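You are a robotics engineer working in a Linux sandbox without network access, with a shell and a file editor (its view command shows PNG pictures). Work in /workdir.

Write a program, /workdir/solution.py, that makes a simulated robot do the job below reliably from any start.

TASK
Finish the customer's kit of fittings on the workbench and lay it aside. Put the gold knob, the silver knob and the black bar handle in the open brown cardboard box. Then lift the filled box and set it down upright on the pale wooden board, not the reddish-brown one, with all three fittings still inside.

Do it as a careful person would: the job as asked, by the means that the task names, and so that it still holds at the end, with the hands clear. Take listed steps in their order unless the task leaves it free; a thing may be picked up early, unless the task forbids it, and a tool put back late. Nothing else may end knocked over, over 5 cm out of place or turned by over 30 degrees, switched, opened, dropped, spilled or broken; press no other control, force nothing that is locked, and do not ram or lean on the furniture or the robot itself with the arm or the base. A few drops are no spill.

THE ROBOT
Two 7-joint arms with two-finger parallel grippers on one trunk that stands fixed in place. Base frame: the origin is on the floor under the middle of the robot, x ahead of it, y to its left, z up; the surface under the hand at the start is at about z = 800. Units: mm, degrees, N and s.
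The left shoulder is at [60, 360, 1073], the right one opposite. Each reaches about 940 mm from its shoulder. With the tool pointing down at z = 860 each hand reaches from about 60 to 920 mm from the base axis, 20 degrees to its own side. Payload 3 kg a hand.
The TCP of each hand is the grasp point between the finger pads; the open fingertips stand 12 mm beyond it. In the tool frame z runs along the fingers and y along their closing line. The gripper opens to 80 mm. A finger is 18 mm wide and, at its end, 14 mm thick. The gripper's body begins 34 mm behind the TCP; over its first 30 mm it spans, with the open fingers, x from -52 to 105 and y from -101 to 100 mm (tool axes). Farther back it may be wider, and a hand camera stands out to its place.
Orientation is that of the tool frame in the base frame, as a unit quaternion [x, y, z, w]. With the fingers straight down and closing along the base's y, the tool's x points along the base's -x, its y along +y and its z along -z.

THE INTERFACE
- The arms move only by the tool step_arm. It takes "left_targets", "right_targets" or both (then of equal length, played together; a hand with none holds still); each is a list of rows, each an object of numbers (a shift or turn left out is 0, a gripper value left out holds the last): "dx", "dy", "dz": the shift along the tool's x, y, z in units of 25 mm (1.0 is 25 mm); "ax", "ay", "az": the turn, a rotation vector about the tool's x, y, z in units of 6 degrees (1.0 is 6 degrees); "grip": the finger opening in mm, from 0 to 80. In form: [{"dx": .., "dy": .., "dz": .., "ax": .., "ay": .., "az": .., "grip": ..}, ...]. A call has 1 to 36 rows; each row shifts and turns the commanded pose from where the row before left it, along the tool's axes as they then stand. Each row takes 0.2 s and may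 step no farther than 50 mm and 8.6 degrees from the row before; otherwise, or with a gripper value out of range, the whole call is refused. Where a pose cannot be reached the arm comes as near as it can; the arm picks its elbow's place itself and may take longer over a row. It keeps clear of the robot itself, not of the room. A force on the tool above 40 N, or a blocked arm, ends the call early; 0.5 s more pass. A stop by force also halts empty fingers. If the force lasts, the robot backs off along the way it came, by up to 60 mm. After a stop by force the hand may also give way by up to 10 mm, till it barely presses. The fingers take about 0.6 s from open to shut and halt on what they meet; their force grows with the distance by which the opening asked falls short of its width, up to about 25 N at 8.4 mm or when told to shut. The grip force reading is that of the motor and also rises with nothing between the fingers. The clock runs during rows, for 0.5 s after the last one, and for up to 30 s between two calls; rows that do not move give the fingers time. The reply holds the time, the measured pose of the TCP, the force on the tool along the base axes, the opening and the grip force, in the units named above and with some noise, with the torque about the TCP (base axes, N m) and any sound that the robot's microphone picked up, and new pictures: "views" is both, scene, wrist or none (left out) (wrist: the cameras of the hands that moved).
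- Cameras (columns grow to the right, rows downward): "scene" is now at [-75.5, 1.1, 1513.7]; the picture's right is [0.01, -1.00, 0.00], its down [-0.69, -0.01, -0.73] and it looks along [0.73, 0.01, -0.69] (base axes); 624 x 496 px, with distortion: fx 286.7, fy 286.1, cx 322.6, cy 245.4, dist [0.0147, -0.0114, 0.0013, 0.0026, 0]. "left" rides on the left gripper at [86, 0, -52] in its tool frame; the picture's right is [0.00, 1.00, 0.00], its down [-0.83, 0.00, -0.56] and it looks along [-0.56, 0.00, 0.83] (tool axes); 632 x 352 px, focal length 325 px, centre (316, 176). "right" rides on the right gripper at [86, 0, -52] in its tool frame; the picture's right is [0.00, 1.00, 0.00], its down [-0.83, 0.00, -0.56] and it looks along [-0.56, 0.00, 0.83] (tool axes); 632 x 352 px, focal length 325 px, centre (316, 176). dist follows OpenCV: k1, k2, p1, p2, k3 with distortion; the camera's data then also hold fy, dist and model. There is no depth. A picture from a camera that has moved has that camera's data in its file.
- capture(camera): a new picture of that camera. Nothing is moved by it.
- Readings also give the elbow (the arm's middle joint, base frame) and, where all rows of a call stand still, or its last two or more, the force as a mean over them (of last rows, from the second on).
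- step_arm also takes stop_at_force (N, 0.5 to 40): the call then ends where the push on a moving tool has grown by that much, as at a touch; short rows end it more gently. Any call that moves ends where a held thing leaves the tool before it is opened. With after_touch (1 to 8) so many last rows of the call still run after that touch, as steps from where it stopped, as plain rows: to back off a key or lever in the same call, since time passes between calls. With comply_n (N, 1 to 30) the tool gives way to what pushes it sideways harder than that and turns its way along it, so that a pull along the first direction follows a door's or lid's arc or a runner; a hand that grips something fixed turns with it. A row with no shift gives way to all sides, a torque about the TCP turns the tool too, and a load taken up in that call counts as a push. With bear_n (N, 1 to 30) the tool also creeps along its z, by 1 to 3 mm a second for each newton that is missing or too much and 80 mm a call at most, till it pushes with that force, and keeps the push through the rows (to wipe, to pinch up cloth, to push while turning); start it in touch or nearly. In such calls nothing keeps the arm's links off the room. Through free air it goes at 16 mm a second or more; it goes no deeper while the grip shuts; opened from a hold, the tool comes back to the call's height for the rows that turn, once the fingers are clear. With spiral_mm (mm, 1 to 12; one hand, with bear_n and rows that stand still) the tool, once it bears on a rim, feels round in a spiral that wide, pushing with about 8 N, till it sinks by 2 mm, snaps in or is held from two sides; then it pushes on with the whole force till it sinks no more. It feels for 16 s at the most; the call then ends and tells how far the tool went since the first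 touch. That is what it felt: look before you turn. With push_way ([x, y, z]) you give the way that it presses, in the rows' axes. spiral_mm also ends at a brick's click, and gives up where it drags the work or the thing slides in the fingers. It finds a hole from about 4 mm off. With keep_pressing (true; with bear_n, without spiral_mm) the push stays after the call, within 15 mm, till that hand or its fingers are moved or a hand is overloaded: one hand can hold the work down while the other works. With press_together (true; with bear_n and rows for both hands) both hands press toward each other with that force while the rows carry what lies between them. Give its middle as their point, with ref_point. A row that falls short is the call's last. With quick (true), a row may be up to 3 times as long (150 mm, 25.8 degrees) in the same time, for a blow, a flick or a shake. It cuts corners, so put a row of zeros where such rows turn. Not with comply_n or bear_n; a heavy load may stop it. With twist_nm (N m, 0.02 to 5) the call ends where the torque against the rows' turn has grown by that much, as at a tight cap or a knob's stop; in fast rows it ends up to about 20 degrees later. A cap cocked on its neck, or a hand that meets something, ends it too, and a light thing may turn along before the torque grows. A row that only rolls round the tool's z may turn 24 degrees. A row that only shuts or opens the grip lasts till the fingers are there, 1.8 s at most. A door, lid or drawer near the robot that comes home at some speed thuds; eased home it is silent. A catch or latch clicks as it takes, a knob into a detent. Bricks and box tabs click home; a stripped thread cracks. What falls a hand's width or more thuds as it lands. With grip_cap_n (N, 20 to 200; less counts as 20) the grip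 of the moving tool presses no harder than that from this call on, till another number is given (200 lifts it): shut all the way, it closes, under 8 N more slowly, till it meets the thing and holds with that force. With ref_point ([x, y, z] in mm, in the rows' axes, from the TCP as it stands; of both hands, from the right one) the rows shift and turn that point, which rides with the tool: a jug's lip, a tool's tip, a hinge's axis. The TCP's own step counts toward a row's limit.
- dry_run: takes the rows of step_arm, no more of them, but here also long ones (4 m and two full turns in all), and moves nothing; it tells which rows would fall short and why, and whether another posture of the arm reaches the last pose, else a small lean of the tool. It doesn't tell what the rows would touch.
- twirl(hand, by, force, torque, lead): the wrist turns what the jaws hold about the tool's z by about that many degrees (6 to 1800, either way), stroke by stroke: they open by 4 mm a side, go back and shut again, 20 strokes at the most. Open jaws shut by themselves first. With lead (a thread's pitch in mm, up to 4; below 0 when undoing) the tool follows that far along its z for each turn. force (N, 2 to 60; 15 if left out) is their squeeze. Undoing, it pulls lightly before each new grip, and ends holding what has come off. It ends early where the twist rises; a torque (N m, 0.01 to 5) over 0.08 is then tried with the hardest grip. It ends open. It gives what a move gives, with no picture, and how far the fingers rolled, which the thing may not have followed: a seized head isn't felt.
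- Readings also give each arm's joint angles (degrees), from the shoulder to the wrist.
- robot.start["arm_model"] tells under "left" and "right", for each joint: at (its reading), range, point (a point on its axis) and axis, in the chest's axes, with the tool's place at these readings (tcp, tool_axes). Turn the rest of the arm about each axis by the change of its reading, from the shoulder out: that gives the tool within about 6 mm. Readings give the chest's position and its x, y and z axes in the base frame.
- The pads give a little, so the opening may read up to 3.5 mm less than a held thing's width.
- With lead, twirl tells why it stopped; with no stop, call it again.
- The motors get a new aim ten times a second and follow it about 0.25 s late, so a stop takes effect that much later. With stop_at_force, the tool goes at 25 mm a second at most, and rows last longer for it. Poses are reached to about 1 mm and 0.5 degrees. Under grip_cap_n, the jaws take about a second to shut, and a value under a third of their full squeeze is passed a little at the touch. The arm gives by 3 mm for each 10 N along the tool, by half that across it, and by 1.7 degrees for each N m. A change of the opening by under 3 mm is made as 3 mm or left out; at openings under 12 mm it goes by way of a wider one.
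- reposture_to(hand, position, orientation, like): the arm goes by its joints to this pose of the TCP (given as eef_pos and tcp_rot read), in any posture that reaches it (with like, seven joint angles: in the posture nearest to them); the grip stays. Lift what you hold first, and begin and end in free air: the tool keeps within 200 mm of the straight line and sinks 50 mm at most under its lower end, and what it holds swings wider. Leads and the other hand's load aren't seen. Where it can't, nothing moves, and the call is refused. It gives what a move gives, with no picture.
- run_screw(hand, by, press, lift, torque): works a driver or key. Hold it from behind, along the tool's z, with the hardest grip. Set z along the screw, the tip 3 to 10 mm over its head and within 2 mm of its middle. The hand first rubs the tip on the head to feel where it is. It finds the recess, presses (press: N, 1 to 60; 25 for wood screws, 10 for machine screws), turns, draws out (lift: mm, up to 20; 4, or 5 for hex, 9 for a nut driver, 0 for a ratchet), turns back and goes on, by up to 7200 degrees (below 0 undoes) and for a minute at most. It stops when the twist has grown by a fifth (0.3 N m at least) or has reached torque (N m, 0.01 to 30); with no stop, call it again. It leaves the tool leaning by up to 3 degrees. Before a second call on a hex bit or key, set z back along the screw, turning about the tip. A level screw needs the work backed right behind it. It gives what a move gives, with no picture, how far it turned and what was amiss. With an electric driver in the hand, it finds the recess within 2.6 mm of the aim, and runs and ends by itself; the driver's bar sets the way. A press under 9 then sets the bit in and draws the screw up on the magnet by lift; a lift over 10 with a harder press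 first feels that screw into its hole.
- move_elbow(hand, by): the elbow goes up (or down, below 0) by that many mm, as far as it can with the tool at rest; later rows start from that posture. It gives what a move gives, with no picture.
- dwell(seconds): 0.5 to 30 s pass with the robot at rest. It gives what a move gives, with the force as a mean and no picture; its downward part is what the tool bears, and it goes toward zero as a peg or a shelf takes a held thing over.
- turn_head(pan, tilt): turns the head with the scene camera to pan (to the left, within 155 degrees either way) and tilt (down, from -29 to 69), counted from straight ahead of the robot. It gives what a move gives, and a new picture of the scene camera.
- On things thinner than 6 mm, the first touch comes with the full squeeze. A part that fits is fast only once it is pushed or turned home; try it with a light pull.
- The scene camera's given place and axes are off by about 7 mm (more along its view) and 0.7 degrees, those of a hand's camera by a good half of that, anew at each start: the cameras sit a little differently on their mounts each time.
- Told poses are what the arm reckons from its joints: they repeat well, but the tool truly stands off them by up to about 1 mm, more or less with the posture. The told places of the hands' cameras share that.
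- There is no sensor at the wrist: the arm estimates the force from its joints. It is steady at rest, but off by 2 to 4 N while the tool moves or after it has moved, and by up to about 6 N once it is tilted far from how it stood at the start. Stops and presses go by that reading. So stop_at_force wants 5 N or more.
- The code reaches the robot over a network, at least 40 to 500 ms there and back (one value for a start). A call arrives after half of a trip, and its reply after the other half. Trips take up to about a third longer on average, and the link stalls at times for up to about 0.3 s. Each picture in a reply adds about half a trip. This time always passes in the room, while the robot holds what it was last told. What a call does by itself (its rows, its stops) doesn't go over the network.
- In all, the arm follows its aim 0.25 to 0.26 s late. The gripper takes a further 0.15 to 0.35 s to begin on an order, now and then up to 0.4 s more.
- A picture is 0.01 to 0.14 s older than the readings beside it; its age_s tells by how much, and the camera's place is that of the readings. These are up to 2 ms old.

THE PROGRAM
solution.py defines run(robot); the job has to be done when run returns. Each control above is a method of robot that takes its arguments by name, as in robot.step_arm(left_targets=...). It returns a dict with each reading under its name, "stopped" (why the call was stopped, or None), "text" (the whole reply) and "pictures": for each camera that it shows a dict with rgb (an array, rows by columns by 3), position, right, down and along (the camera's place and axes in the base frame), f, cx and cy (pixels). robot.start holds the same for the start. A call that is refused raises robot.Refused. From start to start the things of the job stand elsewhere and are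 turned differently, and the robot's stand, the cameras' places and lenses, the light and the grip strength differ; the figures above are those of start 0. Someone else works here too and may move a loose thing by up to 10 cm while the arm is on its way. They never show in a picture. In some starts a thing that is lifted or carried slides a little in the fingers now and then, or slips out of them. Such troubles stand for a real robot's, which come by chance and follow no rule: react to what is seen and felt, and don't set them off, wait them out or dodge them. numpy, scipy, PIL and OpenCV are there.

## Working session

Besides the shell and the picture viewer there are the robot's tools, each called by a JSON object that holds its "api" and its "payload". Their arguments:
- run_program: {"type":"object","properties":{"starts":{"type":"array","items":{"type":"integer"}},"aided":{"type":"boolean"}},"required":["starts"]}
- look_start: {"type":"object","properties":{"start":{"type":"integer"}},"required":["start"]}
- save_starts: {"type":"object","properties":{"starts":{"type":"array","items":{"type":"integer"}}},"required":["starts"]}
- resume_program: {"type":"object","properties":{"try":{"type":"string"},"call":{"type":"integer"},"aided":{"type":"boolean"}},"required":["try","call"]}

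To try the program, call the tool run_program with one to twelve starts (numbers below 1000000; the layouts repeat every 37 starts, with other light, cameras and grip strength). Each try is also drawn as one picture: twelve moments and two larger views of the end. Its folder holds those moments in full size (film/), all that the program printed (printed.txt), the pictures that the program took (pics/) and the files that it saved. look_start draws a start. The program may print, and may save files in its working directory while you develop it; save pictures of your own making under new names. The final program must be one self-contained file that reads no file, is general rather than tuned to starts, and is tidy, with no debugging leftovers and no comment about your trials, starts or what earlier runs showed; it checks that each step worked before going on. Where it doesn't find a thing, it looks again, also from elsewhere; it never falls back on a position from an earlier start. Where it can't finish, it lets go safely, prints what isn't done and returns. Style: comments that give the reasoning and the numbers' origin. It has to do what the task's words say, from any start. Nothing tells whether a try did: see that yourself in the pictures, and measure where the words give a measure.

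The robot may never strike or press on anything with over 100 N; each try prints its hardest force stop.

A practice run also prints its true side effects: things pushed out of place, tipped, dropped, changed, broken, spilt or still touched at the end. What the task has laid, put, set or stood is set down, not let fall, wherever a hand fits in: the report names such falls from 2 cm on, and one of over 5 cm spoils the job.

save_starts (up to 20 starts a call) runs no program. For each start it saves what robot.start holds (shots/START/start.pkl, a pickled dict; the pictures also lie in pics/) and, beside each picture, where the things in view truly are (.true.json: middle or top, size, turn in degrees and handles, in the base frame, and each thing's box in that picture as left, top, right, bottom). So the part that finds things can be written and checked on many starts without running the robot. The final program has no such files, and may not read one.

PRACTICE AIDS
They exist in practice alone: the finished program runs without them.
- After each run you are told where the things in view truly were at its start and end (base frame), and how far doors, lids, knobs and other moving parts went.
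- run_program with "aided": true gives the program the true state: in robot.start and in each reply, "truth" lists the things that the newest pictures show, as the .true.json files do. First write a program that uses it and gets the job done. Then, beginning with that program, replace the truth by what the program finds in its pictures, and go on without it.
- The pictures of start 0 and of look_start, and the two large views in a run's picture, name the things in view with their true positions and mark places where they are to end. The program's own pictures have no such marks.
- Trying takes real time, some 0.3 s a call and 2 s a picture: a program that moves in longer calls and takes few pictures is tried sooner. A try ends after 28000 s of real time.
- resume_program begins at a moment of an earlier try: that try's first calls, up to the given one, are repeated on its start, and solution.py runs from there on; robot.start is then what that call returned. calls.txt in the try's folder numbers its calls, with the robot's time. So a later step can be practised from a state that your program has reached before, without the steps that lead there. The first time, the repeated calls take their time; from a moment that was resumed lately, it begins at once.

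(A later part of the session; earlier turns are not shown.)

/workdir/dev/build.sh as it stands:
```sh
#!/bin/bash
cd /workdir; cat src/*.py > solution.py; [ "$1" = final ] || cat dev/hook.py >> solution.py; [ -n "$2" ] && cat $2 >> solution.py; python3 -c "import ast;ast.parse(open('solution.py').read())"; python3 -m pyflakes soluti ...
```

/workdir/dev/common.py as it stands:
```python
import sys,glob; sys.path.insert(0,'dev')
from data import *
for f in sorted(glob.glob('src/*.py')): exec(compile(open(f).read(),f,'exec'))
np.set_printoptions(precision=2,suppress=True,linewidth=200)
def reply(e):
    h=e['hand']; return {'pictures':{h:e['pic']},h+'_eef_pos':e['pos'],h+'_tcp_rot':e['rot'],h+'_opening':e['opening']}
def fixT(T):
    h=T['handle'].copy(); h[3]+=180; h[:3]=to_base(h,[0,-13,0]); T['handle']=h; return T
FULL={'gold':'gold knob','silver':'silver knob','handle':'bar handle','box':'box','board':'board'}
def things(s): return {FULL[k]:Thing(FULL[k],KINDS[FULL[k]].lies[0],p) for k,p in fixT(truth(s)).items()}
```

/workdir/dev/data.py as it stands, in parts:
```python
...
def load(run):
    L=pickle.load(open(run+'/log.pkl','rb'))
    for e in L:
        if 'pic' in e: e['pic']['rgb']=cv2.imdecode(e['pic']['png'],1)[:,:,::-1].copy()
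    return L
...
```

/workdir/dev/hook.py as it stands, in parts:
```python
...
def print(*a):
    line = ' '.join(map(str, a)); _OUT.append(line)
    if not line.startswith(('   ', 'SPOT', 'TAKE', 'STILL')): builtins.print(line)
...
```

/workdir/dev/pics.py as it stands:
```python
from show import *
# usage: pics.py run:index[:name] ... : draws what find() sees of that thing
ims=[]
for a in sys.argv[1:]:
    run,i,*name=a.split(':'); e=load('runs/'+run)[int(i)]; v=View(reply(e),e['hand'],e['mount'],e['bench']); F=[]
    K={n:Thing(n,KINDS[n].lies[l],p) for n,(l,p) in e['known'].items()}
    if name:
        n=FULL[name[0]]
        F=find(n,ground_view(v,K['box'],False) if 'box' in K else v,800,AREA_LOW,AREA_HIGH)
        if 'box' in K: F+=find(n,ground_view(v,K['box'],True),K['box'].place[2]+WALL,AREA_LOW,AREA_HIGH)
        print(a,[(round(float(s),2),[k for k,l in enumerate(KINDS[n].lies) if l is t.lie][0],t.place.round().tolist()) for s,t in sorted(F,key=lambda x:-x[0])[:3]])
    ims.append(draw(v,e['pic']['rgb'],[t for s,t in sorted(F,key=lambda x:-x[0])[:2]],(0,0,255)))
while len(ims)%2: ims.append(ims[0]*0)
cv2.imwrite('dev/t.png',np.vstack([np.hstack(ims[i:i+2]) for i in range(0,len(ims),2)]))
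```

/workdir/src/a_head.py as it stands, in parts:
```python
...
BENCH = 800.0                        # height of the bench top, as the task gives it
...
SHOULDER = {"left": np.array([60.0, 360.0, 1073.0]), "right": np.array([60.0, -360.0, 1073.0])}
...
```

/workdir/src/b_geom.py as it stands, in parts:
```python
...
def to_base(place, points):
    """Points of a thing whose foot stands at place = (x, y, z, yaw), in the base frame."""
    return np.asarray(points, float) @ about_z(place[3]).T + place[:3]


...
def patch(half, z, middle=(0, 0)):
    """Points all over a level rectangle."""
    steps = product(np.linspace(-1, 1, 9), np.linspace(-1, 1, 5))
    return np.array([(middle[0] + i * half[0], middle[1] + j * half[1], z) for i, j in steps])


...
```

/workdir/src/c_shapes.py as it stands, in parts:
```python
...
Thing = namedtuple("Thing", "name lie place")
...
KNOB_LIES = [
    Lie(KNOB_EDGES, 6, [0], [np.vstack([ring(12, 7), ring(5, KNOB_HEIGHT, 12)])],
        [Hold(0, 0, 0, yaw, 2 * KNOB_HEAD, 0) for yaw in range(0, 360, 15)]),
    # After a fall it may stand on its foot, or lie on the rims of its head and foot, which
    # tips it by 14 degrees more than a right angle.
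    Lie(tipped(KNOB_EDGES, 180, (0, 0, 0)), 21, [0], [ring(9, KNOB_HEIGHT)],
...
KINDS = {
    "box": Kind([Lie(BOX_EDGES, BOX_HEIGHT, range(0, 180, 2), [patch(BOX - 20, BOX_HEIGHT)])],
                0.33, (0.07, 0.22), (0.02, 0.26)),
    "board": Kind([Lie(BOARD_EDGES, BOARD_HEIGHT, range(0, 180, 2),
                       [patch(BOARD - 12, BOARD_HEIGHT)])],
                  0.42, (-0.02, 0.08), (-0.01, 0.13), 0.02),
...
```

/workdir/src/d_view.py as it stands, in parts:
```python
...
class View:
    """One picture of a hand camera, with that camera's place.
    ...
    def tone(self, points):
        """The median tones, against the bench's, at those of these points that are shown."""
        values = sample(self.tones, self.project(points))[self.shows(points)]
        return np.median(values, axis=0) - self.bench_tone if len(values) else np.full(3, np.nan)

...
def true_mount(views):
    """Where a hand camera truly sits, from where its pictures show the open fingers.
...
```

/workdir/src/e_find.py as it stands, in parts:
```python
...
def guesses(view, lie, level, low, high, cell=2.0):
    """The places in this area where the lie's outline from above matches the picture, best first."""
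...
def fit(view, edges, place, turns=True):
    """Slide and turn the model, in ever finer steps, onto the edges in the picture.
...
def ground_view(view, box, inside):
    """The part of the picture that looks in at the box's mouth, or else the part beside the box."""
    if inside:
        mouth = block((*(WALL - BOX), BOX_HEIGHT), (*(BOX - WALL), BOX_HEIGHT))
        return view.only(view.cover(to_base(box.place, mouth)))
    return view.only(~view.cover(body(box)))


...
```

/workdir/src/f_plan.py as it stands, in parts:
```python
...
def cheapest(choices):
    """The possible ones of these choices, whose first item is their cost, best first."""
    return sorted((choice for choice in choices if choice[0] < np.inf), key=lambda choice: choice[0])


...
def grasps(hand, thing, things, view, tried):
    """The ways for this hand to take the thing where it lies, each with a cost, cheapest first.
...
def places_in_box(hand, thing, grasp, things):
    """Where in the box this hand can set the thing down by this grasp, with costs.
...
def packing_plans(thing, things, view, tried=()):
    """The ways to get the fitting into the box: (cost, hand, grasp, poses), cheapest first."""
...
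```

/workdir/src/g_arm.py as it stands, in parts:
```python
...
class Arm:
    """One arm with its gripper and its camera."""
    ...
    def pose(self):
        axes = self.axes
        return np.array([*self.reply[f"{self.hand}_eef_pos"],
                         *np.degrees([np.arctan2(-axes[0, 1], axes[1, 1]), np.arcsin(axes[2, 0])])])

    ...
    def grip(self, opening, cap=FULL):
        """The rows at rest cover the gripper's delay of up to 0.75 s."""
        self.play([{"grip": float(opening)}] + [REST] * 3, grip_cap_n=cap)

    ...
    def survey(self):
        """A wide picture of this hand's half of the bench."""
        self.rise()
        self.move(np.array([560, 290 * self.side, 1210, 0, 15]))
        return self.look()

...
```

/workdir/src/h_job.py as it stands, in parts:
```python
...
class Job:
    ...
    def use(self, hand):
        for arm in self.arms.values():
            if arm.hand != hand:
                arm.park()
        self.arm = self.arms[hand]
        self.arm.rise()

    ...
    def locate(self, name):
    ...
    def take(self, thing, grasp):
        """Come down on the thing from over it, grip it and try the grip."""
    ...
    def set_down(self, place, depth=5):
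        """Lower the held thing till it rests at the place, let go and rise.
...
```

```bash
cd /workdir && ls runs/019_start30 runs/019_start30/film | head -50; sed -n 1,110p runs/019_start30/trace.txt | cut -c1-220
```

```text
runs/019_start30:
calls.txt
film
film.png
log.pkl
pics
printed.txt
solution.py
trace.txt

runs/019_start30/film:
00_0s.png
01_31s.png
02_59s.png
03_77s.png
04_104s.png
05_126s.png
06_158s.png
07_189s.png
08_239s.png
09_280s.png
10_347s.png
11_404s.png
   #0 t1 l n4 [585.2, 192.2, 1084.8] op 80.0 F [-0.2, -0.1, -0.2] T [0.03, 0.02, 0.0]    
   #0 t4 l n7 [559.9, 289.5, 1209.9] op 80.0 F [0.1, 1.8, -0.8] T [-0.12, -0.08, 0.02]    
   #0 t4 l n1 [559.9, 289.6, 1209.9] op 80.0 F [0.2, 1.8, -1.0] T [-0.11, -0.05, 0.03]    PIC
   #1 t6 r n4 [584.5, -305.2, 1082.9] op 80.0 F [1.1, -0.5, 0.2] T [0.11, 0.05, 0.12]    
   #1 t8 r n6 [560.4, -290.1, 1210.0] op 80.0 F [1.9, -0.6, 1.0] T [0.18, 0.07, 0.04]    
   #1 t9 r n1 [560.2, -290.0, 1210.2] op 80.0 F [1.8, -0.6, 1.2] T [0.18, 0.07, 0.03]    PIC
   #2 t11 l n3 [559.7, 290.8, 1209.8] op 80.0 F [0.6, 1.7, 0.5] T [-0.14, 0.07, 0.0]    
   #2 t12 l n1 [559.7, 290.8, 1209.8] op 80.0 F [0.5, 1.5, 0.8] T [-0.11, 0.04, 0.01]    PIC
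   #3 t13 r n3 [560.2, -290.0, 1210.2] op 80.0 F [1.5, -0.9, 1.3] T [0.22, 0.05, 0.03]    
   #3 t14 r n1 [560.2, -290.0, 1210.2] op 80.0 F [1.6, -1.0, 1.1] T [0.22, 0.08, 0.02]    PIC
SPOT box [610.   -2.8 800.    0. ] lie0 sc 0.50 err 7.2 z [800.0, 880.0] tilt 0
SPOT board [ 675.8 -330.6  800.   138.3] lie0 sc 0.78 err 1.9 z [800.0, 812.0] tilt 0
SPOT gold knob [510. 304. 800.   0.] lie0 sc 0.53 err 2.0 z [800.0, 826.0] tilt 0
SPOT silver knob [ 498.5 -422.5  800.     0. ] lie0 sc 0.43 err 1.6 z [800.0, 826.0] tilt 0
SPOT bar handle [504.  194.  800.  118.1] lie0 sc 0.57 err 2.9 z [800.0, 812.0] tilt 0
   #4 t32 r n9 [429.6, -479.9, 1120.4] op 80.0 F [0.7, -0.7, 1.5] T [0.05, -0.18, 0.01]    
   #4 t35 l n15 [610.8, -5.4, 1057.4] op 80.0 F [2.4, 0.3, 0.9] T [-0.07, 0.58, 0.02]    
   #4 t36 l n1 [610.8, -5.3, 1057.4] op 80.0 F [2.5, 0.2, 1.1] T [-0.05, 0.59, 0.02]    PIC
SPOT box [611.7  -9.8 800.    0. ] lie0 sc 0.60 err 1.7 z [800.0, 880.0] tilt 0
   #5 t40 l n11 [510.9, 285.4, 956.3] op 80.0 F [0.7, 1.2, 0.3] T [-0.03, 0.34, -0.16]    
   #5 t41 l n1 [511.1, 285.3, 956.6] op 80.0 F [1.0, 0.9, 0.3] T [-0.01, 0.39, -0.14]    PIC
SPOT gold knob [511.  302.2 800.    0. ] lie0 sc 0.58 err 1.0 z [800.0, 826.0] tilt 0
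STILL True [[0.0, 0.0], [0.0, 0.0]]
TAKE gold knob left [  0.   0.  12. 270.   0.]
   #6 t43 l n6 [511.2, 302.4, 929.2] op 80.0 F [2.5, -0.1, -0.8] T [0.0, 0.22, 0.17]    
   #6 t45 l n4 [511.2, 302.3, 929.2] op 46.1 F [2.3, -0.1, -0.7] T [-0.01, 0.19, 0.16]    
   #6 t46 l n1 [511.2, 302.3, 929.2] op 46.1 F [2.3, 0.1, -0.7] T [-0.03, 0.17, 0.18]    PIC
STILL True [[0.92, 0.2], [0.0, 0.0]]
SPOT gold knob [510.9 302.1 800.    0. ] lie0 sc 0.48 err 0.9 z [800.0, 826.0] tilt 0
   #7 t53 l n32 [511.1, 301.5, 817.8] op 46.1 F [-0.2, 2.0, 1.4] T [-0.05, 0.18, 0.11] guard   
   #7 t57 l n19 [511.3, 301.5, 812.6] op 46.1 F [2.3, 2.0, 0.7] T [-0.05, 0.38, 0.2] guard stopped in row 15 (left hand): the force on the tool changed by as much as was asked; the commanded pose now l  
   #7 t59 l n4 [511.2, 301.5, 812.6] op 29.4 F [2.5, 1.8, 0.9] T [-0.05, 0.38, 0.18]    
   #7 t61 l n6 [511.2, 301.6, 824.3] op 29.4 F [2.7, -0.3, 0.4] T [-0.07, 0.21, 0.0]    
   #7 t62 l n4 [511.2, 301.5, 824.3] op 29.4 F [2.5, -0.4, 0.4] T [-0.06, 0.16, -0.01]    
   #7 t64 l n26 [510.2, 302.3, 927.0] op 12.2 F [1.2, 1.1, 0.9] T [-0.17, 0.24, 0.01]  stopped in row 6 (left hand): the held thing left the tool; the commanded pose is now the measured one  
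Trying again: the left hand lost what it held
   #7 t66 l n5 [510.2, 302.3, 927.0] op 0.0 F [1.6, 1.1, 1.2] T [-0.19, 0.31, 0.07]    
   #7 t68 l n4 [510.2, 302.3, 927.0] op 45.4 F [1.5, 1.2, 1.2] T [-0.21, 0.29, 0.05]    
   #7 t69 l n3 [510.4, 302.2, 929.9] op 45.4 F [0.6, 1.5, -0.2] T [-0.15, 0.14, -0.02]    
   #7 t72 l n11 [611.8, -11.8, 1056.4] op 45.4 F [0.7, 1.3, 0.9] T [-0.14, 0.36, 0.03]    
   #7 t73 l n1 [611.8, -12.0, 1056.2] op 45.4 F [0.8, 1.0, 0.5] T [-0.11, 0.35, 0.02]    PIC
SPOT box [611.9 -10.1 800.    0.2] lie0 sc 0.62 err 1.9 z [800.0, 880.0] tilt 0
   #8 t76 l n11 [509.4, 284.1, 956.9] op 45.4 F [1.7, 1.2, -0.4] T [0.0, 0.11, -0.09]    
   #8 t77 l n1 [509.6, 283.9, 956.9] op 45.4 F [1.5, 1.2, -0.6] T [0.02, 0.1, -0.08]    PIC
SPOT gold knob [485.2 301.1 800.   73.4] lie2 sc 0.46 err 7.1 z [794.0, 829.0] tilt 104
STILL True [[0.0, 0.0], [0.0, 0.0]]
   #9 t81 l n15 [560.8, 290.9, 1210.6] op 45.4 F [1.8, 0.8, 1.9] T [-0.24, 0.4, -0.06]    
   #9 t82 l n1 [560.8, 290.9, 1210.6] op 45.4 F [1.7, 1.0, 2.0] T [-0.28, 0.38, -0.06]    PIC
   #10 t84 r n9 [560.2, -290.2, 1209.2] op 80.0 F [2.2, 0.2, 1.8] T [0.1, 0.2, -0.01]    
   #10 t85 r n1 [560.0, -290.4, 1209.2] op 80.0 F [2.1, 0.4, 1.7] T [0.09, 0.2, 0.0]    PIC
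Trying again: no grasp gets the gold knob into the box
   #11 t88 l n4 [560.6, 291.3, 1210.5] op 45.4 F [0.9, 1.7, 1.0] T [0.02, 0.06, 0.06]    
   #11 t90 r n9 [430.6, -480.2, 1119.8] op 80.0 F [1.7, -0.3, 0.3] T [0.1, 0.14, 0.08]    
   #11 t94 l n15 [612.1, -12.8, 1056.2] op 45.4 F [1.6, -0.6, -1.2] T [0.12, 0.18, 0.07]    
   #11 t95 l n1 [612.0, -12.5, 1056.4] op 45.4 F [1.6, -0.5, -1.3] T [0.1, 0.19, 0.09]    PIC
SPOT box [612.1  -9.8 800.    0.2] lie0 sc 0.61 err 2.2 z [800.0, 880.0] tilt 0
   #12 t99 l n11 [484.2, 283.0, 957.2] op 45.4 F [1.6, 0.9, -1.2] T [0.1, 0.19, 0.03]    
   #12 t100 l n1 [484.3, 283.0, 957.1] op 45.4 F [1.8, 0.8, -1.3] T [0.09, 0.19, 0.02]    PIC
SPOT gold knob [484.7 301.5 800.   72.5] lie2 sc 0.49 err 7.7 z [794.0, 829.0] tilt 104
STILL True [[0.0, 0.0], [0.0, 0.0]]
   #13 t104 l n15 [560.1, 289.3, 1210.1] op 45.4 F [2.2, 0.1, -0.5] T [0.05, 0.34, -0.15]    
   #13 t104 l n1 [560.1, 289.2, 1210.1] op 45.4 F [2.3, 0.3, -0.5] T [0.04, 0.35, -0.14]    PIC
   #14 t107 r n9 [560.2, -288.3, 1209.1] op 80.0 F [1.7, -1.7, 0.3] T [0.13, 0.14, -0.06]    
   #14 t108 r n1 [560.1, -288.5, 1209.2] op 80.0 F [1.6, -1.7, 0.4] T [0.13, 0.12, -0.06]    PIC
Trying again: no grasp gets the gold knob into the box
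   #15 t111 l n4 [560.9, 289.8, 1210.1] op 45.4 F [-0.3, 2.7, 0.2] T [-0.28, 0.08, 0.06]    
   #15 t113 r n9 [429.1, -480.7, 1119.4] op 80.0 F [0.6, 0.8, 0.2] T [-0.04, 0.02, 0.15]    
   #15 t117 l n15 [611.3, -12.6, 1056.8] op 45.4 F [1.7, 1.1, -1.7] T [-0.15, 0.24, 0.03]    
   #15 t118 l n1 [611.3, -12.6, 1056.6] op 45.4 F [1.5, 1.2, -1.9] T [-0.13, 0.23, 0.03]    PIC
SPOT box [611.8  -9.6 800.    0.2] lie0 sc 0.62 err 1.9 z [800.0, 880.0] tilt 0
   #16 t121 l n11 [484.3, 283.0, 956.4] op 45.4 F [1.8, 2.3, 0.7] T [-0.3, 0.24, 0.04]    
   #16 t122 l n1 [484.4, 282.9, 956.3] op 45.4 F [1.7, 2.4, 0.9] T [-0.32, 0.23, 0.04]    PIC
SPOT gold knob [484.8 301.4 800.   73.5] lie2 sc 0.50 err 7.6 z [794.0, 829.0] tilt 104
STILL True [[0.0, 0.0], [0.0, 0.0]]
   #17 t126 l n15 [560.8, 291.6, 1209.8] op 45.4 F [1.1, 1.4, -1.2] T [-0.17, 0.17, 0.0]    
   #17 t127 l n1 [560.7, 291.5, 1209.7] op 45.4 F [1.0, 1.1, -1.2] T [-0.12, 0.18, -0.03]    PIC
   #18 t130 r n9 [560.3, -289.6, 1210.2] op 80.0 F [1.9, 1.3, 0.9] T [-0.04, 0.32, 0.04]    
   #18 t130 r n1 [560.2, -289.7, 1210.1] op 80.0 F [2.0, 1.1, 1.0] T [-0.02, 0.33, 0.03]    PIC
Trying again: no grasp gets the gold knob into the box
   #19 t133 l n4 [560.7, 291.4, 1209.7] op 45.4 F [-0.5, 1.6, 0.8] T [-0.15, 0.03, 0.03]    
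   #19 t136 r n9 [429.6, -479.3, 1119.7] op 80.0 F [1.9, 0.6, 0.7] T [-0.13, 0.13, 0.09]    
   #19 t140 l n15 [612.2, -10.9, 1054.8] op 45.4 F [1.5, 2.2, -1.6] T [-0.17, 0.38, 0.11]    
   #19 t140 l n1 [612.1, -10.8, 1054.7] op 45.4 F [1.6, 2.0, -1.7] T [-0.13, 0.39, 0.11]    PIC
SPOT box [611.7  -9.9 800.    0. ] lie0 sc 0.62 err 1.7 z [800.0, 880.0] tilt 0
   #20 t144 l n11 [485.3, 283.5, 957.0] op 45.4 F [0.5, -0.7, -0.3] T [0.02, 0.22, -0.04]    
   #20 t145 l n1 [485.4, 283.6, 957.0] op 45.4 F [0.4, -0.7, -0.2] T [0.03, 0.23, -0.03]    PIC
SPOT gold knob [484.8 301.4 800.   72.5] lie2 sc 0.49 err 7.6 z [794.0, 829.0] tilt 104
STILL True [[0.0, 0.0], [0.0, 0.0]]
   #21 t149 l n15 [560.2, 289.6, 1210.1] op 45.4 F [-0.4, 2.2, 0.9] T [-0.19, 0.19, -0.06]    
   #21 t150 l n1 [560.2, 289.5, 1210.2] op 45.4 F [-0.1, 2.2, 1.0] T [-0.18, 0.22, -0.06]    PIC
   #22 t152 r n9 [560.6, -291.4, 1210.4] op 80.0 F [0.5, -1.1, 0.5] T [0.15, -0.07, -0.05]    
   #22 t153 r n1 [560.6, -291.5, 1210.8] op 80.0 F [0.7, -0.9, 0.3] T [0.15, -0.01, 0.02]    PIC
Trying again: no grasp gets the gold knob into the box
   #23 t156 l n4 [560.0, 289.2, 1210.0] op 45.4 F [0.8, 0.3, 1.3] T [0.02, 0.15, 0.05]    
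   #23 t158 r n9 [429.4, -479.9, 1121.4] op 80.0 F [0.9, -0.8, -0.4] T [0.19, 0.04, -0.01]    
   #23 t162 l n15 [612.7, -12.1, 1057.0] op 45.4 F [2.2, 0.4, 0.5] T [-0.08, 0.44, 0.18]    
   #23 t163 l n1 [612.7, -12.2, 1057.3] op 45.4 F [2.2, 0.6, 0.3] T [-0.11, 0.44, 0.15]    PIC
SPOT box [612.2  -9.9 800.    0.2] lie0 sc 0.62 err 2.2 z [800.0, 880.0] tilt 0
   #24 t166 l n11 [483.1, 283.1, 956.6] op 45.4 F [0.5, -0.1, -1.0] T [0.19, 0.08, -0.23]    
   #24 t167 l n1 [483.1, 282.8, 956.6] op 45.4 F [0.5, -0.2, -1.0] T [0.2, 0.06, -0.24]    PIC
SPOT gold knob [484.7 301.2 800.   72.5] lie2 sc 0.49 err 7.6 z [794.0, 829.0] tilt 104
STILL True [[0.0, 0.0], [0.0, 0.0]]
   #25 t171 l n15 [560.1, 291.0, 1209.5] op 45.4 F [0.1, -0.4, -0.8] T [0.0, 0.19, -0.16]    
   #25 t172 l n1 [560.1, 291.0, 1209.5] op 45.4 F [0.1, -0.3, -0.9] T [0.01, 0.19, -0.16]    PIC
   #26 t175 r n9 [560.7, -289.7, 1209.2] op 80.0 F [0.7, -0.1, 1.5] T [0.0, -0.07, -0.06]    
   #26 t176 r n1 [560.5, -290.0, 1209.3] op 80.0 F [0.7, -0.4, 1.2] T [0.03, -0.07, -0.05]    PIC
Trying again: no grasp gets the gold knob into the box
   #27 t178 l n4 [560.6, 290.8, 1209.5] op 45.4 F [0.8, 1.6, -0.2] T [-0.26, -0.05, 0.01]    
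   #27 t181 r n9 [429.4, -479.3, 1120.1] op 80.0 F [0.9, 0.4, 0.8] T [-0.08, 0.08, 0.0]    
   #27 t184 l n15 [612.8, -11.0, 1055.6] op 45.4 F [0.1, 2.0, -0.4] T [-0.12, 0.23, -0.05]    
```

```bash
cd /workdir && cat dev/show.py dev/data.py; cat > dev/d30.py <<'E'
from show import *
L=load('runs/019_start30'); e=L[8]; v=View(reply(e),e['hand'],e['mount'],e['bench'])
K={n:Thing(n,KINDS[n].lies[l],p) for n,(l,p) in L[9]['known'].items()}
print({n:t.place for n,t in K.items()})
th=K['gold knob']
for h in SHOULDER:
    G=grasps(h,th,K,v,[]); print(h,[(round(c,1),g.pose) for c,g in G])
    for c,g in G[:3]: print(places_in_box(h,th,g,K)[:2])
P=packing_plans(th,K,v,[]); print([(round(p[0],1),p[1]) for p in P])
E
python3 dev/d30.py; python3 dev/pics.py 019_start30:8:gold 019_start31:16:silver 019_start32:21:handle 019_start32:29:handle
```

```text
from common import *
def draw(v,rgb,ths,col=(0,255,0)):
    im=rgb[:,:,::-1].copy()
    for t in ths:
        pts,_=v.outline(t.lie.edges,t.place)
        for u in v.project(to_base(t.place,pts)): cv2.circle(im,tuple(np.int32(np.round(u))),0,col,-1)
    return im
if __name__=='__main__':
  ims=[]
  for run in sorted(glob.glob('runs/007_*')):
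    L=load(run); T=things(num(run))
    for e in L[:2]:
        h=e['hand']; k='bar handle' if h=='left' else 'silver knob'
        M=true_mount([View(reply(e),h)]); B=View(reply(e),h,M).tone(patch((200,350),800,(750,250 if h=='left' else -300)))
        v=View(reply(e),h,M,B); w=v.only(~v.cover(body(T['box'])))
        F=find(k,w,800,AREA_LOW,AREA_HIGH)
        good=[t for s,t in F if np.linalg.norm(t.place[:2]-T[k].place[:2])<8]; bad=[t for s,t in F if np.linalg.norm(t.place[:2]-T[k].place[:2])>30]
        if not good or bad:
            print(num(run),k,len(good),len(bad),[w.tone(to_base(T[k].place,p)) for p in T[k].lie.patches],[[w.tone(to_base(t.place,p)) for p in t.lie.patches] for t in bad[:1]])
            ims.append(draw(w,e['pic']['rgb'],bad[:1],(0,0,255)))
  while len(ims)%2: ims.append(ims[0]*0)
  cv2.imwrite('dev/t.png',np.vstack([np.hstack(ims[i:i+2]) for i in range(0,len(ims),2)]))
import pickle,cv2,glob,numpy as np,json,re
def load(run):
    L=pickle.load(open(run+'/log.pkl','rb'))
    for e in L:
        if 'pic' in e: e['pic']['rgb']=cv2.imdecode(e['pic']['png'],1)[:,:,::-1].copy()
    return L
def truth(s):
    T={}
    for c in ['scene','left','right']:
        for t in json.load(open(f'shots/{s%37}/pics/000_{c}.true.json'))['things']:
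            n=t['name']
            k={'open order box':'box','bar handle':'handle','pale shelf blank':'board'}.get(n)
            if n=='cabinet knob': k='gold' if t['centre'][1]>100 else 'silver'
            if k: T[k]=np.array([*t['centre'][:2],800,t['yaw']])
    return T
def num(run): return int(re.search(r'start(\d+)',run).group(1))
{'box': array([611.94, -10.12, 800.  ,   0.18]), 'board': array([ 675.82, -330.55,  800.  ,  138.34]), 'gold knob': array([485.2 , 301.13, 800.  ,  73.39]), 'silver knob': array([ 498.54, -422.54,  800.  ,    0.  ]), 'bar handle': array([504.  , 194.  , 800.  , 118.14])}
left []
right []
[]
019_start30:8:gold [(0.46, 2, [485.0, 301.0, 800.0, 73.0])]
019_start31:16:silver []
019_start32:21:handle [(0.43, 1, [518.0, -561.0, 800.0, 91.0]), (0.34, 1, [518.0, -590.0, 800.0, 90.0]), (0.32, 0, [518.0, -569.0, 800.0, 91.0])]
019_start32:29:handle [(0.49, 0, [559.0, 48.0, 800.0, 270.0]), (0.47, 0, [559.0, 61.0, 800.0, 270.0]), (0.44, 0, [559.0, 71.0, 800.0, 270.0])]
```

View /workdir/dev/t.png

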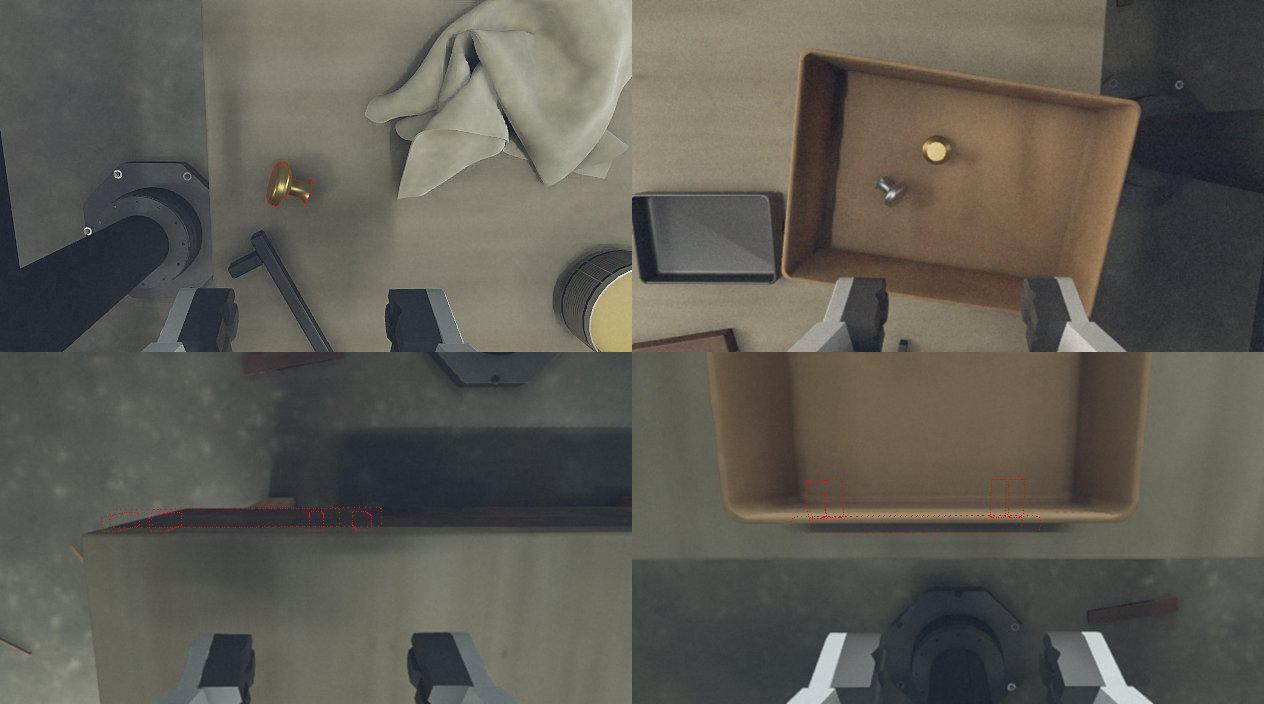

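```bash
cd /workdir && for s in 30 31 33; do echo == $s; cat runs/019_start$s/printed.txt | cut -c1-400 | tail -8; done; python3 dev/lost.py 013 017 018 019; cat > dev/d31.py <<'E'
from show import *
L=load('runs/019_start31'); 
for i in (16,17,18):
  e=L[i]; v=View(reply(e),e['hand'],e['mount'],e['bench'])
  K={n:Thing(n,KINDS[n].lies[l],p) for n,(l,p) in e['known'].items()}
  w=ground_view(v,K['box'],True); lie=KNOB_LIES[2]
  G=guesses(w,lie,804.5,np.array([600,-100]),np.array([800,100]))
  print(i,G[:4])
  for g in G[:4]:
    p,m,s=fit(w,lie.edges,g); print(p,m,s,[w.tone(to_base(p,q)) for q in lie.patches])
E
python3 dev/d31.py
```

```text
== 30
Trying again: no grasp gets the gold knob into the box
Trying again: no grasp gets the gold knob into the box
Trying again: no grasp gets the gold knob into the box
Trying again: no grasp gets the gold knob into the box
Trying again: no grasp gets the gold knob into the box
Trying again: no grasp gets the gold knob into the box
Trying again: no grasp gets the gold knob into the box
Not done: the gold knob isn't in the box; the box isn't laid aside
== 31
Trying again: the fingers shut to 27.1 mm on the gold knob
Trying again: the right hand lost what it held
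Giving up: the silver knob is nowhere to be seen
Not done: the silver knob isn't in the box; the box isn't laid aside
== 33
Trying again: the left hand lost what it held
Trying again: the right hand lost what it held
Done: the filled box stands on the pale board.
013_start10 go20:27.4>0.0 X z67 +1s | go20:28.8>0.0 X z66 +1s | go20:0.0 t0 | go20:27.7>0.0 X z99 +2s | go20:29.2 t19 | si-10:29.2>0.0 X z71 +1s | si20:28.4>0.0 X z71 +2s | si20:28.1>0.0 X z110 +1s | si-10:27.0>0.0 t0 | si20:28.1>0.0 X z71 +2s | si20:28.1>0.0 X z71 +1s | si20:27.0>0.0 X z71 +1s | si30:28.8 t20 | bo0:4.0 t52 | ba10:9.4 t17 | bo0:4.0 t63
013_start13 go20:27.0>0.0 X z65 +1s | go20:28.4 t19 | bo0:4.0 t51 | si0:28.4 t20 | ba10:9.4 t20 | bo20:4.0 t74
013_start16 go0:29.0 t17 | si0:29.0>0.0 X z83 +1s | si0:29.5>28.8 t19 | ba20:9.0 t25 | bo0:4.0 t78 | bo0:4.0>0.0 X z93 +4s | bo0:4.0 t64
017_start14 go20:29.6>28.6 t20 | si20:29.2>15.3 X z84 +4s | si20:28.9>26.9 t23 | ba10:9.5 t20 | bo0:4.1 t63
017_start22 bo0:4.0 t51 | go0:29.1 t16 | si0:30.0>25.2 X z130 +6s | si0:29.1 t16 | ba20:9.5>8.9 t26 | bo0:4.0>0.0 X z109 +6s | bo0:4.0 t64
017_start26 go20:29.9 t19 | si20:29.7>28.7 t20 | ba10:9.5 t20 | bo0:4.0 t64
017_start9 bo0:4.1>0.0 X z93 +7s | go0:29.2 t16 | si0:29.6>23.3 X z101 +5s | si0:29.2>16.3 X z88 +4s | si0:29.2 t16 | ba20:9.4>8.8 t27 | bo0:4.1 t63
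018_start12 go0:29.3>28.4 t20 | si0:30.4 t16 | ba10:9.6 t18 | bo0:4.1>0.0 X z110 +3s | bo0:4.1>0.0 X z109 +5s | bo0:4.1 t63
018_start14 go20:27.9 t18 | si20:29.2>25.2 t27 | ba10:9.5 t17 | bo0:3.7 t63
018_start6 go0:30.4 t16 | si0:29.2>18.2 X z74 +6s | si0:30.4 t16 | ba20:9.4 t18 | bo0:3.9 t64
018_start8 go0:29.2 t16 | si20:29.0>27.2 X z27 +1s | si-10:30.5>28.2 t21 | ba20:9.5 t18 | bo10:4.0 t67
019_start24 go0:29.9>10.0 X z130 +7s | go20:29.5>28.6 t20 | si0:29.8>24.2 t26 | ba20:9.5 t19 | bo0:4.0 t63
019_start25 go0:30.2>24.2 t27 | si0:29.2>26.4 t22 | ba-10:9.4 t18 | bo0:4.0 t64
019_start30 go0:29.4>12.2 X z127 +5s | si0:29.1 t19 | ba10:9.3 t18
019_start31 go0:27.1 t0 | go0:30.0 t17 | si0:30.4>21.4 X z131 +8s | ba20:9.4 t23
019_start32 go0:29.2>26.9 X z24 +2s | go0:28.1 t18 | si0:29.0>27.5 X z24 +2s | si0:29.2 t17 | bo0:4.0 t50 | ba10:9.2 t22 | bo0:4.0 t63
019_start33 go0:30.4>10.5 X z130 +10s | si0:29.0 t19 | ba10:9.4 t19 | bo0:3.8>0.0 X z110 +3s | bo0:3.8 t62
019_start34 go0:30.2 t16 | si0:29.2>23.2 X z106 +5s | si0:30.1 t17 | ba-10:9.4 t18 | bo0:4.0 t62
16 [[696.   24.  804.5  50. ]
 [698.   14.  804.5 170. ]
 [714.   10.  804.5 230. ]
 [704.    4.  804.5 230. ]]
[692.43  21.69 804.5   48.61] 0.3837184358270249 1.0000000000000004 [array([-0.1 , -0.05, -0.15], dtype=float32)]
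[694.93  10.06 804.5  168.61] 0.30851203039572134 1.0 [array([-0.21, -0.03, -0.13], dtype=float32)]
[709.65  15.95 804.5  226.01] 0.1483012923496461 1.0000000000000007 [array([-0.11, -0.01, -0.08], dtype=float32)]
[700.94   5.26 804.5  220.31] 0.21481634977190997 0.9999999999999998 [array([-0.25, -0.  , -0.08], dtype=float32)]
17 [[696.   22.  804.5  50. ]
 [644.  -24.  804.5  90. ]
 [714.   10.  804.5 230. ]
 [698.   12.  804.5 170. ]]
[692.93  21.66 804.5   47.26] 0.3845433293382446 1.0 [array([-0.29, -0.03, -0.14], dtype=float32)]
[643.24 -27.61 804.5   87.25] 0.20484675282942943 1.0000000000000002 [array([0.13, 0.06, 0.27], dtype=float32)]
[713.24  12.24 804.5  234.95] 0.16236889933074275 1.0000000000000002 [array([-0.17,  0.01, -0.09], dtype=float32)]
[695.28  10.9  804.5  165.08] 0.2649203187126125 1.0000000000000002 [array([-0.36, -0.02, -0.13], dtype=float32)]
18 [[692.   22.  804.5  50. ]
 [642.  -24.  804.5  90. ]
 [712.   10.  804.5 230. ]
 [754.  -86.  804.5 340. ]]
[692.77  21.58 804.5   55.82] 0.4504138583678241 1.0 [array([-0.03, -0.07, -0.17], dtype=float32)]
[642.   -29.29 804.5   67.16] 0.2315939165441326 1.0000000000000007 [array([-0.09,  0.1 ,  0.24], dtype=float32)]
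[712.65  13.21 804.5  235.8 ] 0.16502594738814677 0.9999999999999999 [array([-0.16,  0.02, -0.03], dtype=float32)]
[755.76 -83.81 804.5  326.15] 0.16044439464307297 1.0 [array([-0.91, -0.02, -0.27], dtype=float32)]
```

```bash
cd /workdir && cat dev/e7.py; grep -n "left the tool" runs/019_start31/calls.txt runs/019_start30/calls.txt runs/019_start33/calls.txt | cut -c1-250; sed -n 50,75p runs/019_start31/calls.txt | cut -c1-200; grep -n -B14 -A6 "left the tool" runs/019_start31/trace.txt | cut -c1-200
```

```text
def run(robot):
    arm = Arm(robot, 'left'); Arm(robot, 'right').park(); rng = np.random.default_rng(2)
    def knob():
        T = [t for t in arm.reply['truth'] if 'knob' in t['name'] and t['centre'][1] > 0]
        return T[0] if T else None
    k = knob(); res = {}; home = np.array(k['centre'][:2])
    arm.move(np.array([*k['centre'][:2], 930, -90, 0])); arm.look()
    combos = [(0,9,0),(0,9,1)] + [(p,c,1) for p in (20,) for c in (-3,-1,1,3)] + [(20,0,0),(30,-1,1),(30,1,1),(10,0,1),(-10,0,1)]
    for rep in range(8):
      for pitch, corner, two in combos:
        k = knob() or k
        if k['tilt'] > 5: break
        yaw = rng.uniform(-130, -50)
        c, s = np.cos(np.radians(pitch)), abs(np.sin(np.radians(pitch)))
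        z = 800 + 12*c + 9*s
        pose = np.array([*k['centre'][:2], z, yaw, pitch]); pose[:3] += about_z(yaw) @ [np.sign(pitch)*(corner + 12*s - 9*c), 0, 0]
        arm.play([{'grip': 46.}] + arm.rows([at_height(pose, 850), at_height(pose, z+4)], 15, 7) + [REST]*2, grip_cap_n=200)
        arm.sink(at_height(pose, z - 3), 20, 5); z0 = arm.pose[2]
        arm.play([{'grip': 27.}] + [REST]*3)
        if two: arm.play([{'grip': 0.}] + [REST]*3, grip_cap_n=20)
        o = arm.opening; ff = arm.reply['left_finger_force']; z1 = arm.pose[2]
        up_ = at_height(pose, z+12)
        lost = arm.play(arm.rows([up_], 4, 7) + [REST]*3) or arm.opening < 27.5
        o2 = arm.opening
        back = np.r_[np.clip(home - pose[:2], -5, 5), 0, 0, 0]
        lost2 = lost or arm.play(arm.rows([up_ + [0,0,20,0,0], up_ + [0,40,0,20,0], up_ + back], 22, 7) + [REST]*3) or arm.opening < 27.5
        up = knob()['centre'][2] - 813
        slid = o - arm.opening
        if arm.opening > 20: arm.play(arm.rows([at_height(arm.pose, z1 + 2*max(slid,0))], 4, 7) + [REST])
        arm.play([{'grip': 46.}] + [REST]*3 + arm.rows([at_height(arm.pose, 850)], 20, 7) + [REST], grip_cap_n=200)
        res.setdefault((pitch, corner, two), []).append(f"{z1-z0:.1f}/{o:.1f}" + ('X' if lost else f'Y{o2:.1f}' if lost2 else f's{slid:.1f}' if slid > .5 else ''))
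    for c, r in res.items(): builtins.print(c, ' '.join(r))
50 121.0 s step_arm
51 122.9 s step_arm
52 124.9 s step_arm
53 125.0 s dry_run
54 126.9 s step_arm
55 127.7 s step_arm
56 128.8 s dry_run
57 130.0 s step_arm
58 130.8 s step_arm
59 135.6 s step_arm
60 135.7 s dry_run
61 138.7 s step_arm
62 139.6 s step_arm
63 140.3 s dry_run
64 142.9 s step_arm
65 144.9 s step_arm
66 145.7 s step_arm
67 153.2 s step_arm
68 157.6 s step_arm
69 159.2 s step_arm
70 161.0 s step_arm
71 162.5 s step_arm
72 162.6 s dry_run
73 167.2 s step_arm
74 168.8 s step_arm
75 170.9 s step_arm
74-   #14 t140 r n1 [540.2, -177.2, 956.8] op 80.0 F [1.1, 0.0, -1.1] T [-0.3, 0.17, 0.24]    PIC
75-SPOT silver knob [ 521.  -177.7  800.     0. ] lie0 sc 0.46 err 1.0 z [800.0, 826.0] tilt 0
76-STILL True [[0.64, 0.32], [1.0, 0.12]]
77-TAKE silver knob right [ 0.  0. 12. 45.  0.]
78-   #15 t143 r n10 [520.6, -177.4, 930.8] op 80.0 F [0.7, 0.3, 0.2] T [0.0, 0.35, 0.1]    
79-   #15 t145 r n4 [520.7, -177.3, 930.3] op 46.0 F [1.1, -0.9, -0.2] T [0.07, 0.37, 0.1]    
80-   #15 t146 r n1 [520.7, -177.3, 930.3] op 46.0 F [1.2, -0.8, -0.2] T [0.06, 0.38, 0.1]    PIC
81-STILL True [[0.75, 0.27], [0.79, 0.23]]
82-SPOT silver knob [ 520.4 -177.1  800.     0. ] lie0 sc 0.44 err 1.0 z [800.0, 826.0] tilt 0
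83-   #16 t153 r n33 [520.2, -177.4, 818.4] op 46.0 F [-0.2, -0.7, 1.7] T [0.16, 0.14, 0.39] guard   
84-   #16 t158 r n20 [520.3, -177.2, 812.3] op 46.0 F [1.1, 0.1, 1.3] T [0.05, 0.29, 0.36] guard stopped in row 19 (right hand): the force on the tool changed by as much as was asked; the commanded po
85-   #16 t159 r n4 [520.3, -177.2, 812.3] op 30.4 F [1.7, 0.4, 0.4] T [0.09, 0.31, 0.37]    
86-   #16 t161 r n6 [520.0, -177.5, 823.9] op 30.4 F [1.0, -0.4, -2.0] T [0.05, 0.21, -0.08]    
87-   #16 t162 r n4 [520.0, -177.5, 823.9] op 30.4 F [1.0, -0.4, -1.9] T [0.05, 0.2, -0.09]    
88:   #16 t167 r n21 [661.3, 34.9, 931.1] op 21.4 F [0.1, -1.8, -0.8] T [0.0, -0.01, 0.24]  stopped in row 21 (right hand): the held thing left the tool; the commanded pose is now the measured one  
89-Trying again: the right hand lost what it held
90-   #16 t169 r n5 [661.3, 34.9, 931.0] op 0.0 F [0.3, -0.6, -0.8] T [-0.12, -0.03, 0.21]    
91-   #16 t171 r n4 [661.3, 34.9, 931.0] op 46.2 F [0.2, -0.9, -0.8] T [-0.08, -0.03, 0.21]    
92-   #16 t173 r n6 [636.4, 10.7, 1056.5] op 46.2 F [1.5, -1.5, -1.5] T [-0.04, 0.01, 0.17]    
93-   #16 t174 r n1 [636.4, 10.6, 1056.5] op 46.2 F [1.4, -1.5, -1.3] T [-0.02, 0.01, 0.17]    PIC
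94-SPOT box [634.4   9.3 800.  171.2] lie0 sc 0.59 err 1.5 z [800.0, 880.0] tilt 0
```

```bash
cd /workdir && cat > dev/e8.py <<'E'

def _cal(self):
    self.grip(80); view = self.survey(); self.mount = true_mount([view]); self.bench_tone = view.tone(patch((200, 350), BENCH, (750, 280 * self.side)))
Arm.calibrate = _cal
KINDS["silver knob"] = KINDS["silver knob"]._replace(least=0.25)
_work = Job.work
def _w(s):
    s.survey()
    s.locate('box'); s.things['silver knob'] = Thing('silver knob', KNOB_LIES[2], np.array([692.5, 21.6, 804.5, 50]))
    th = s.locate('silver knob')
    G = cheapest((c, h, g) for h in SHOULDER for c, g in grasps(h, th, s.things, s.view, []))
    print('grasps', [(round(c, 1), h, g.pose.round()) for c, h, g in G])
    if G:
        c, h, g = G[0]; s.use(h); s.take(th, g); s.set_down(th.place)
    s.survey = lambda: None
    return _work(s)
Job.work = _w
E
dev/build.sh dev dev/e8.py
```

```text
1343 solution.py
```

{"api": "resume_program", "payload": {"try": "019_start31", "call": 75, "aided": true}}

```text
start 31: the program ran to its end; ended at 359 s after 84 calls; force stops 0; side effects: knob tipped; knob was dropped, not set down; cabinet knob was let fall 11 cm into its place; picture: runs/020_start31/film.png
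truly, at the start (base frame, mm): cabinet knob middle [515.0, 355.0, 813.0], turned -94.0 degrees; open order box middle [635.0, 8.0, 840.0], turned 171.0 degrees; bar handle middle [633.0, 228.0, 806.0], turned -11.0 degrees; cabinet knob middle [520.0, -178.0, 813.0], turned 61.0 degrees; pale shelf blank middle [828.0, -349.0, 806.0], turned 149.0 degrees; cotton rag middle [686.0, 415.0, 815.0], its own corners [[620.0, 339.0, 805.0], [595.0, 399.0, 801.0], [768.0, 438.0, 802.0], [772.0, 354.0, 801.0]], 30% lying open; small wax tin middle [790.0, 260.0, 812.0], turned 0.0 degrees
truly, at the end (base frame, mm): cabinet knob middle [830.0, -380.0, 829.0], turned -107.0 degrees; open order box middle [827.0, -343.0, 852.0], turned 150.0 degrees; bar handle middle [794.0, -325.0, 822.0], turned -100.0 degrees; cabinet knob middle [891.0, -359.0, 828.0], turned 34.0 degrees; cotton rag middle [686.0, 415.0, 815.0], its own corners [[620.0, 339.0, 805.0], [595.0, 399.0, 801.0], [768.0, 438.0, 802.0], [772.0, 354.0, 801.0]], 30% lying open
truly, parts that move: moisture meter button slides from 0 (shut) to 4 (open) mm: -0 at the start, -0 to -0 on the way, -0 at the end
grasps []
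Done: the filled box stands on the pale board.
```

```bash
cd /workdir && cat > dev/e8.py <<'E'

def _cal(self):
    self.grip(80); view = self.survey(); self.mount = true_mount([view]); self.bench_tone = view.tone(patch((200, 350), BENCH, (750, 280 * self.side)))
Arm.calibrate = _cal
E
dev/build.sh dev dev/e8.py; tail -3 runs/019_start30/calls.txt
```

```text
1330 solution.py
192 398.9 s step_arm
193 402.8 s step_arm
194 404.0 s step_arm
```

{"api": "resume_program", "payload": {"try": "019_start30", "call": 194, "aided": true}}

```text
start 30: the program ran to its end; ended at 625 s after 131 calls; force stops 0; side effects: knob tipped; knob was dropped, not set down; cabinet knob was let fall 8 cm into its place; picture: runs/021_start30/film.png
truly, at the start (base frame, mm): cabinet knob middle [510.0, 302.0, 813.0], turned 49.0 degrees; open order box middle [610.0, -10.0, 840.0], turned -180.0 degrees; bar handle middle [493.0, 185.0, 806.0], turned -62.0 degrees; cabinet knob middle [497.0, -422.0, 813.0], turned -124.0 degrees; pale shelf blank middle [674.0, -331.0, 806.0], turned 138.0 degrees; small wax tin middle [740.0, 210.0, 812.0], turned 0.0 degrees; cotton rag middle [636.0, 365.0, 815.0], its own corners [[570.0, 289.0, 805.0], [545.0, 349.0, 801.0], [718.0, 388.0, 802.0], [722.0, 304.0, 801.0]], 30% lying open; try square middle [890.0, 247.0, 808.0], turned 100.0 degrees; steel parts tray middle [850.0, 20.0, 811.0], turned -180.0 degrees
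truly, at the end (base frame, mm): cabinet knob middle [492.0, 299.0, 812.0], turned 73.0 degrees; open order box middle [610.0, -10.0, 840.0], turned -180.0 degrees; bar handle middle [613.0, -14.0, 810.0], turned -90.0 degrees; cabinet knob middle [592.0, 20.0, 817.0], turned -125.0 degrees; pale shelf blank middle [674.0, -331.0, 806.0], turned 138.0 degrees; cotton rag middle [636.0, 365.0, 815.0], its own corners [[570.0, 289.0, 805.0], [545.0, 349.0, 801.0], [718.0, 388.0, 802.0], [722.0, 304.0, 801.0]], 30% lying open
Trying again: the gold knob isn't where it was
Trying again: the gold knob isn't where it was
Trying again: the gold knob isn't where it was
Trying again: the gold knob isn't where it was
Trying again: the gold knob isn't where it was
Trying again: the gold knob isn't where it was
Trying again: the gold knob isn't where it was
Trying again: the gold knob isn't where it was
Trying again: the gold knob isn't where it was
Trying again: the gold knob isn't where it was
Not done: the gold knob isn't in the box; the box isn't laid aside
```

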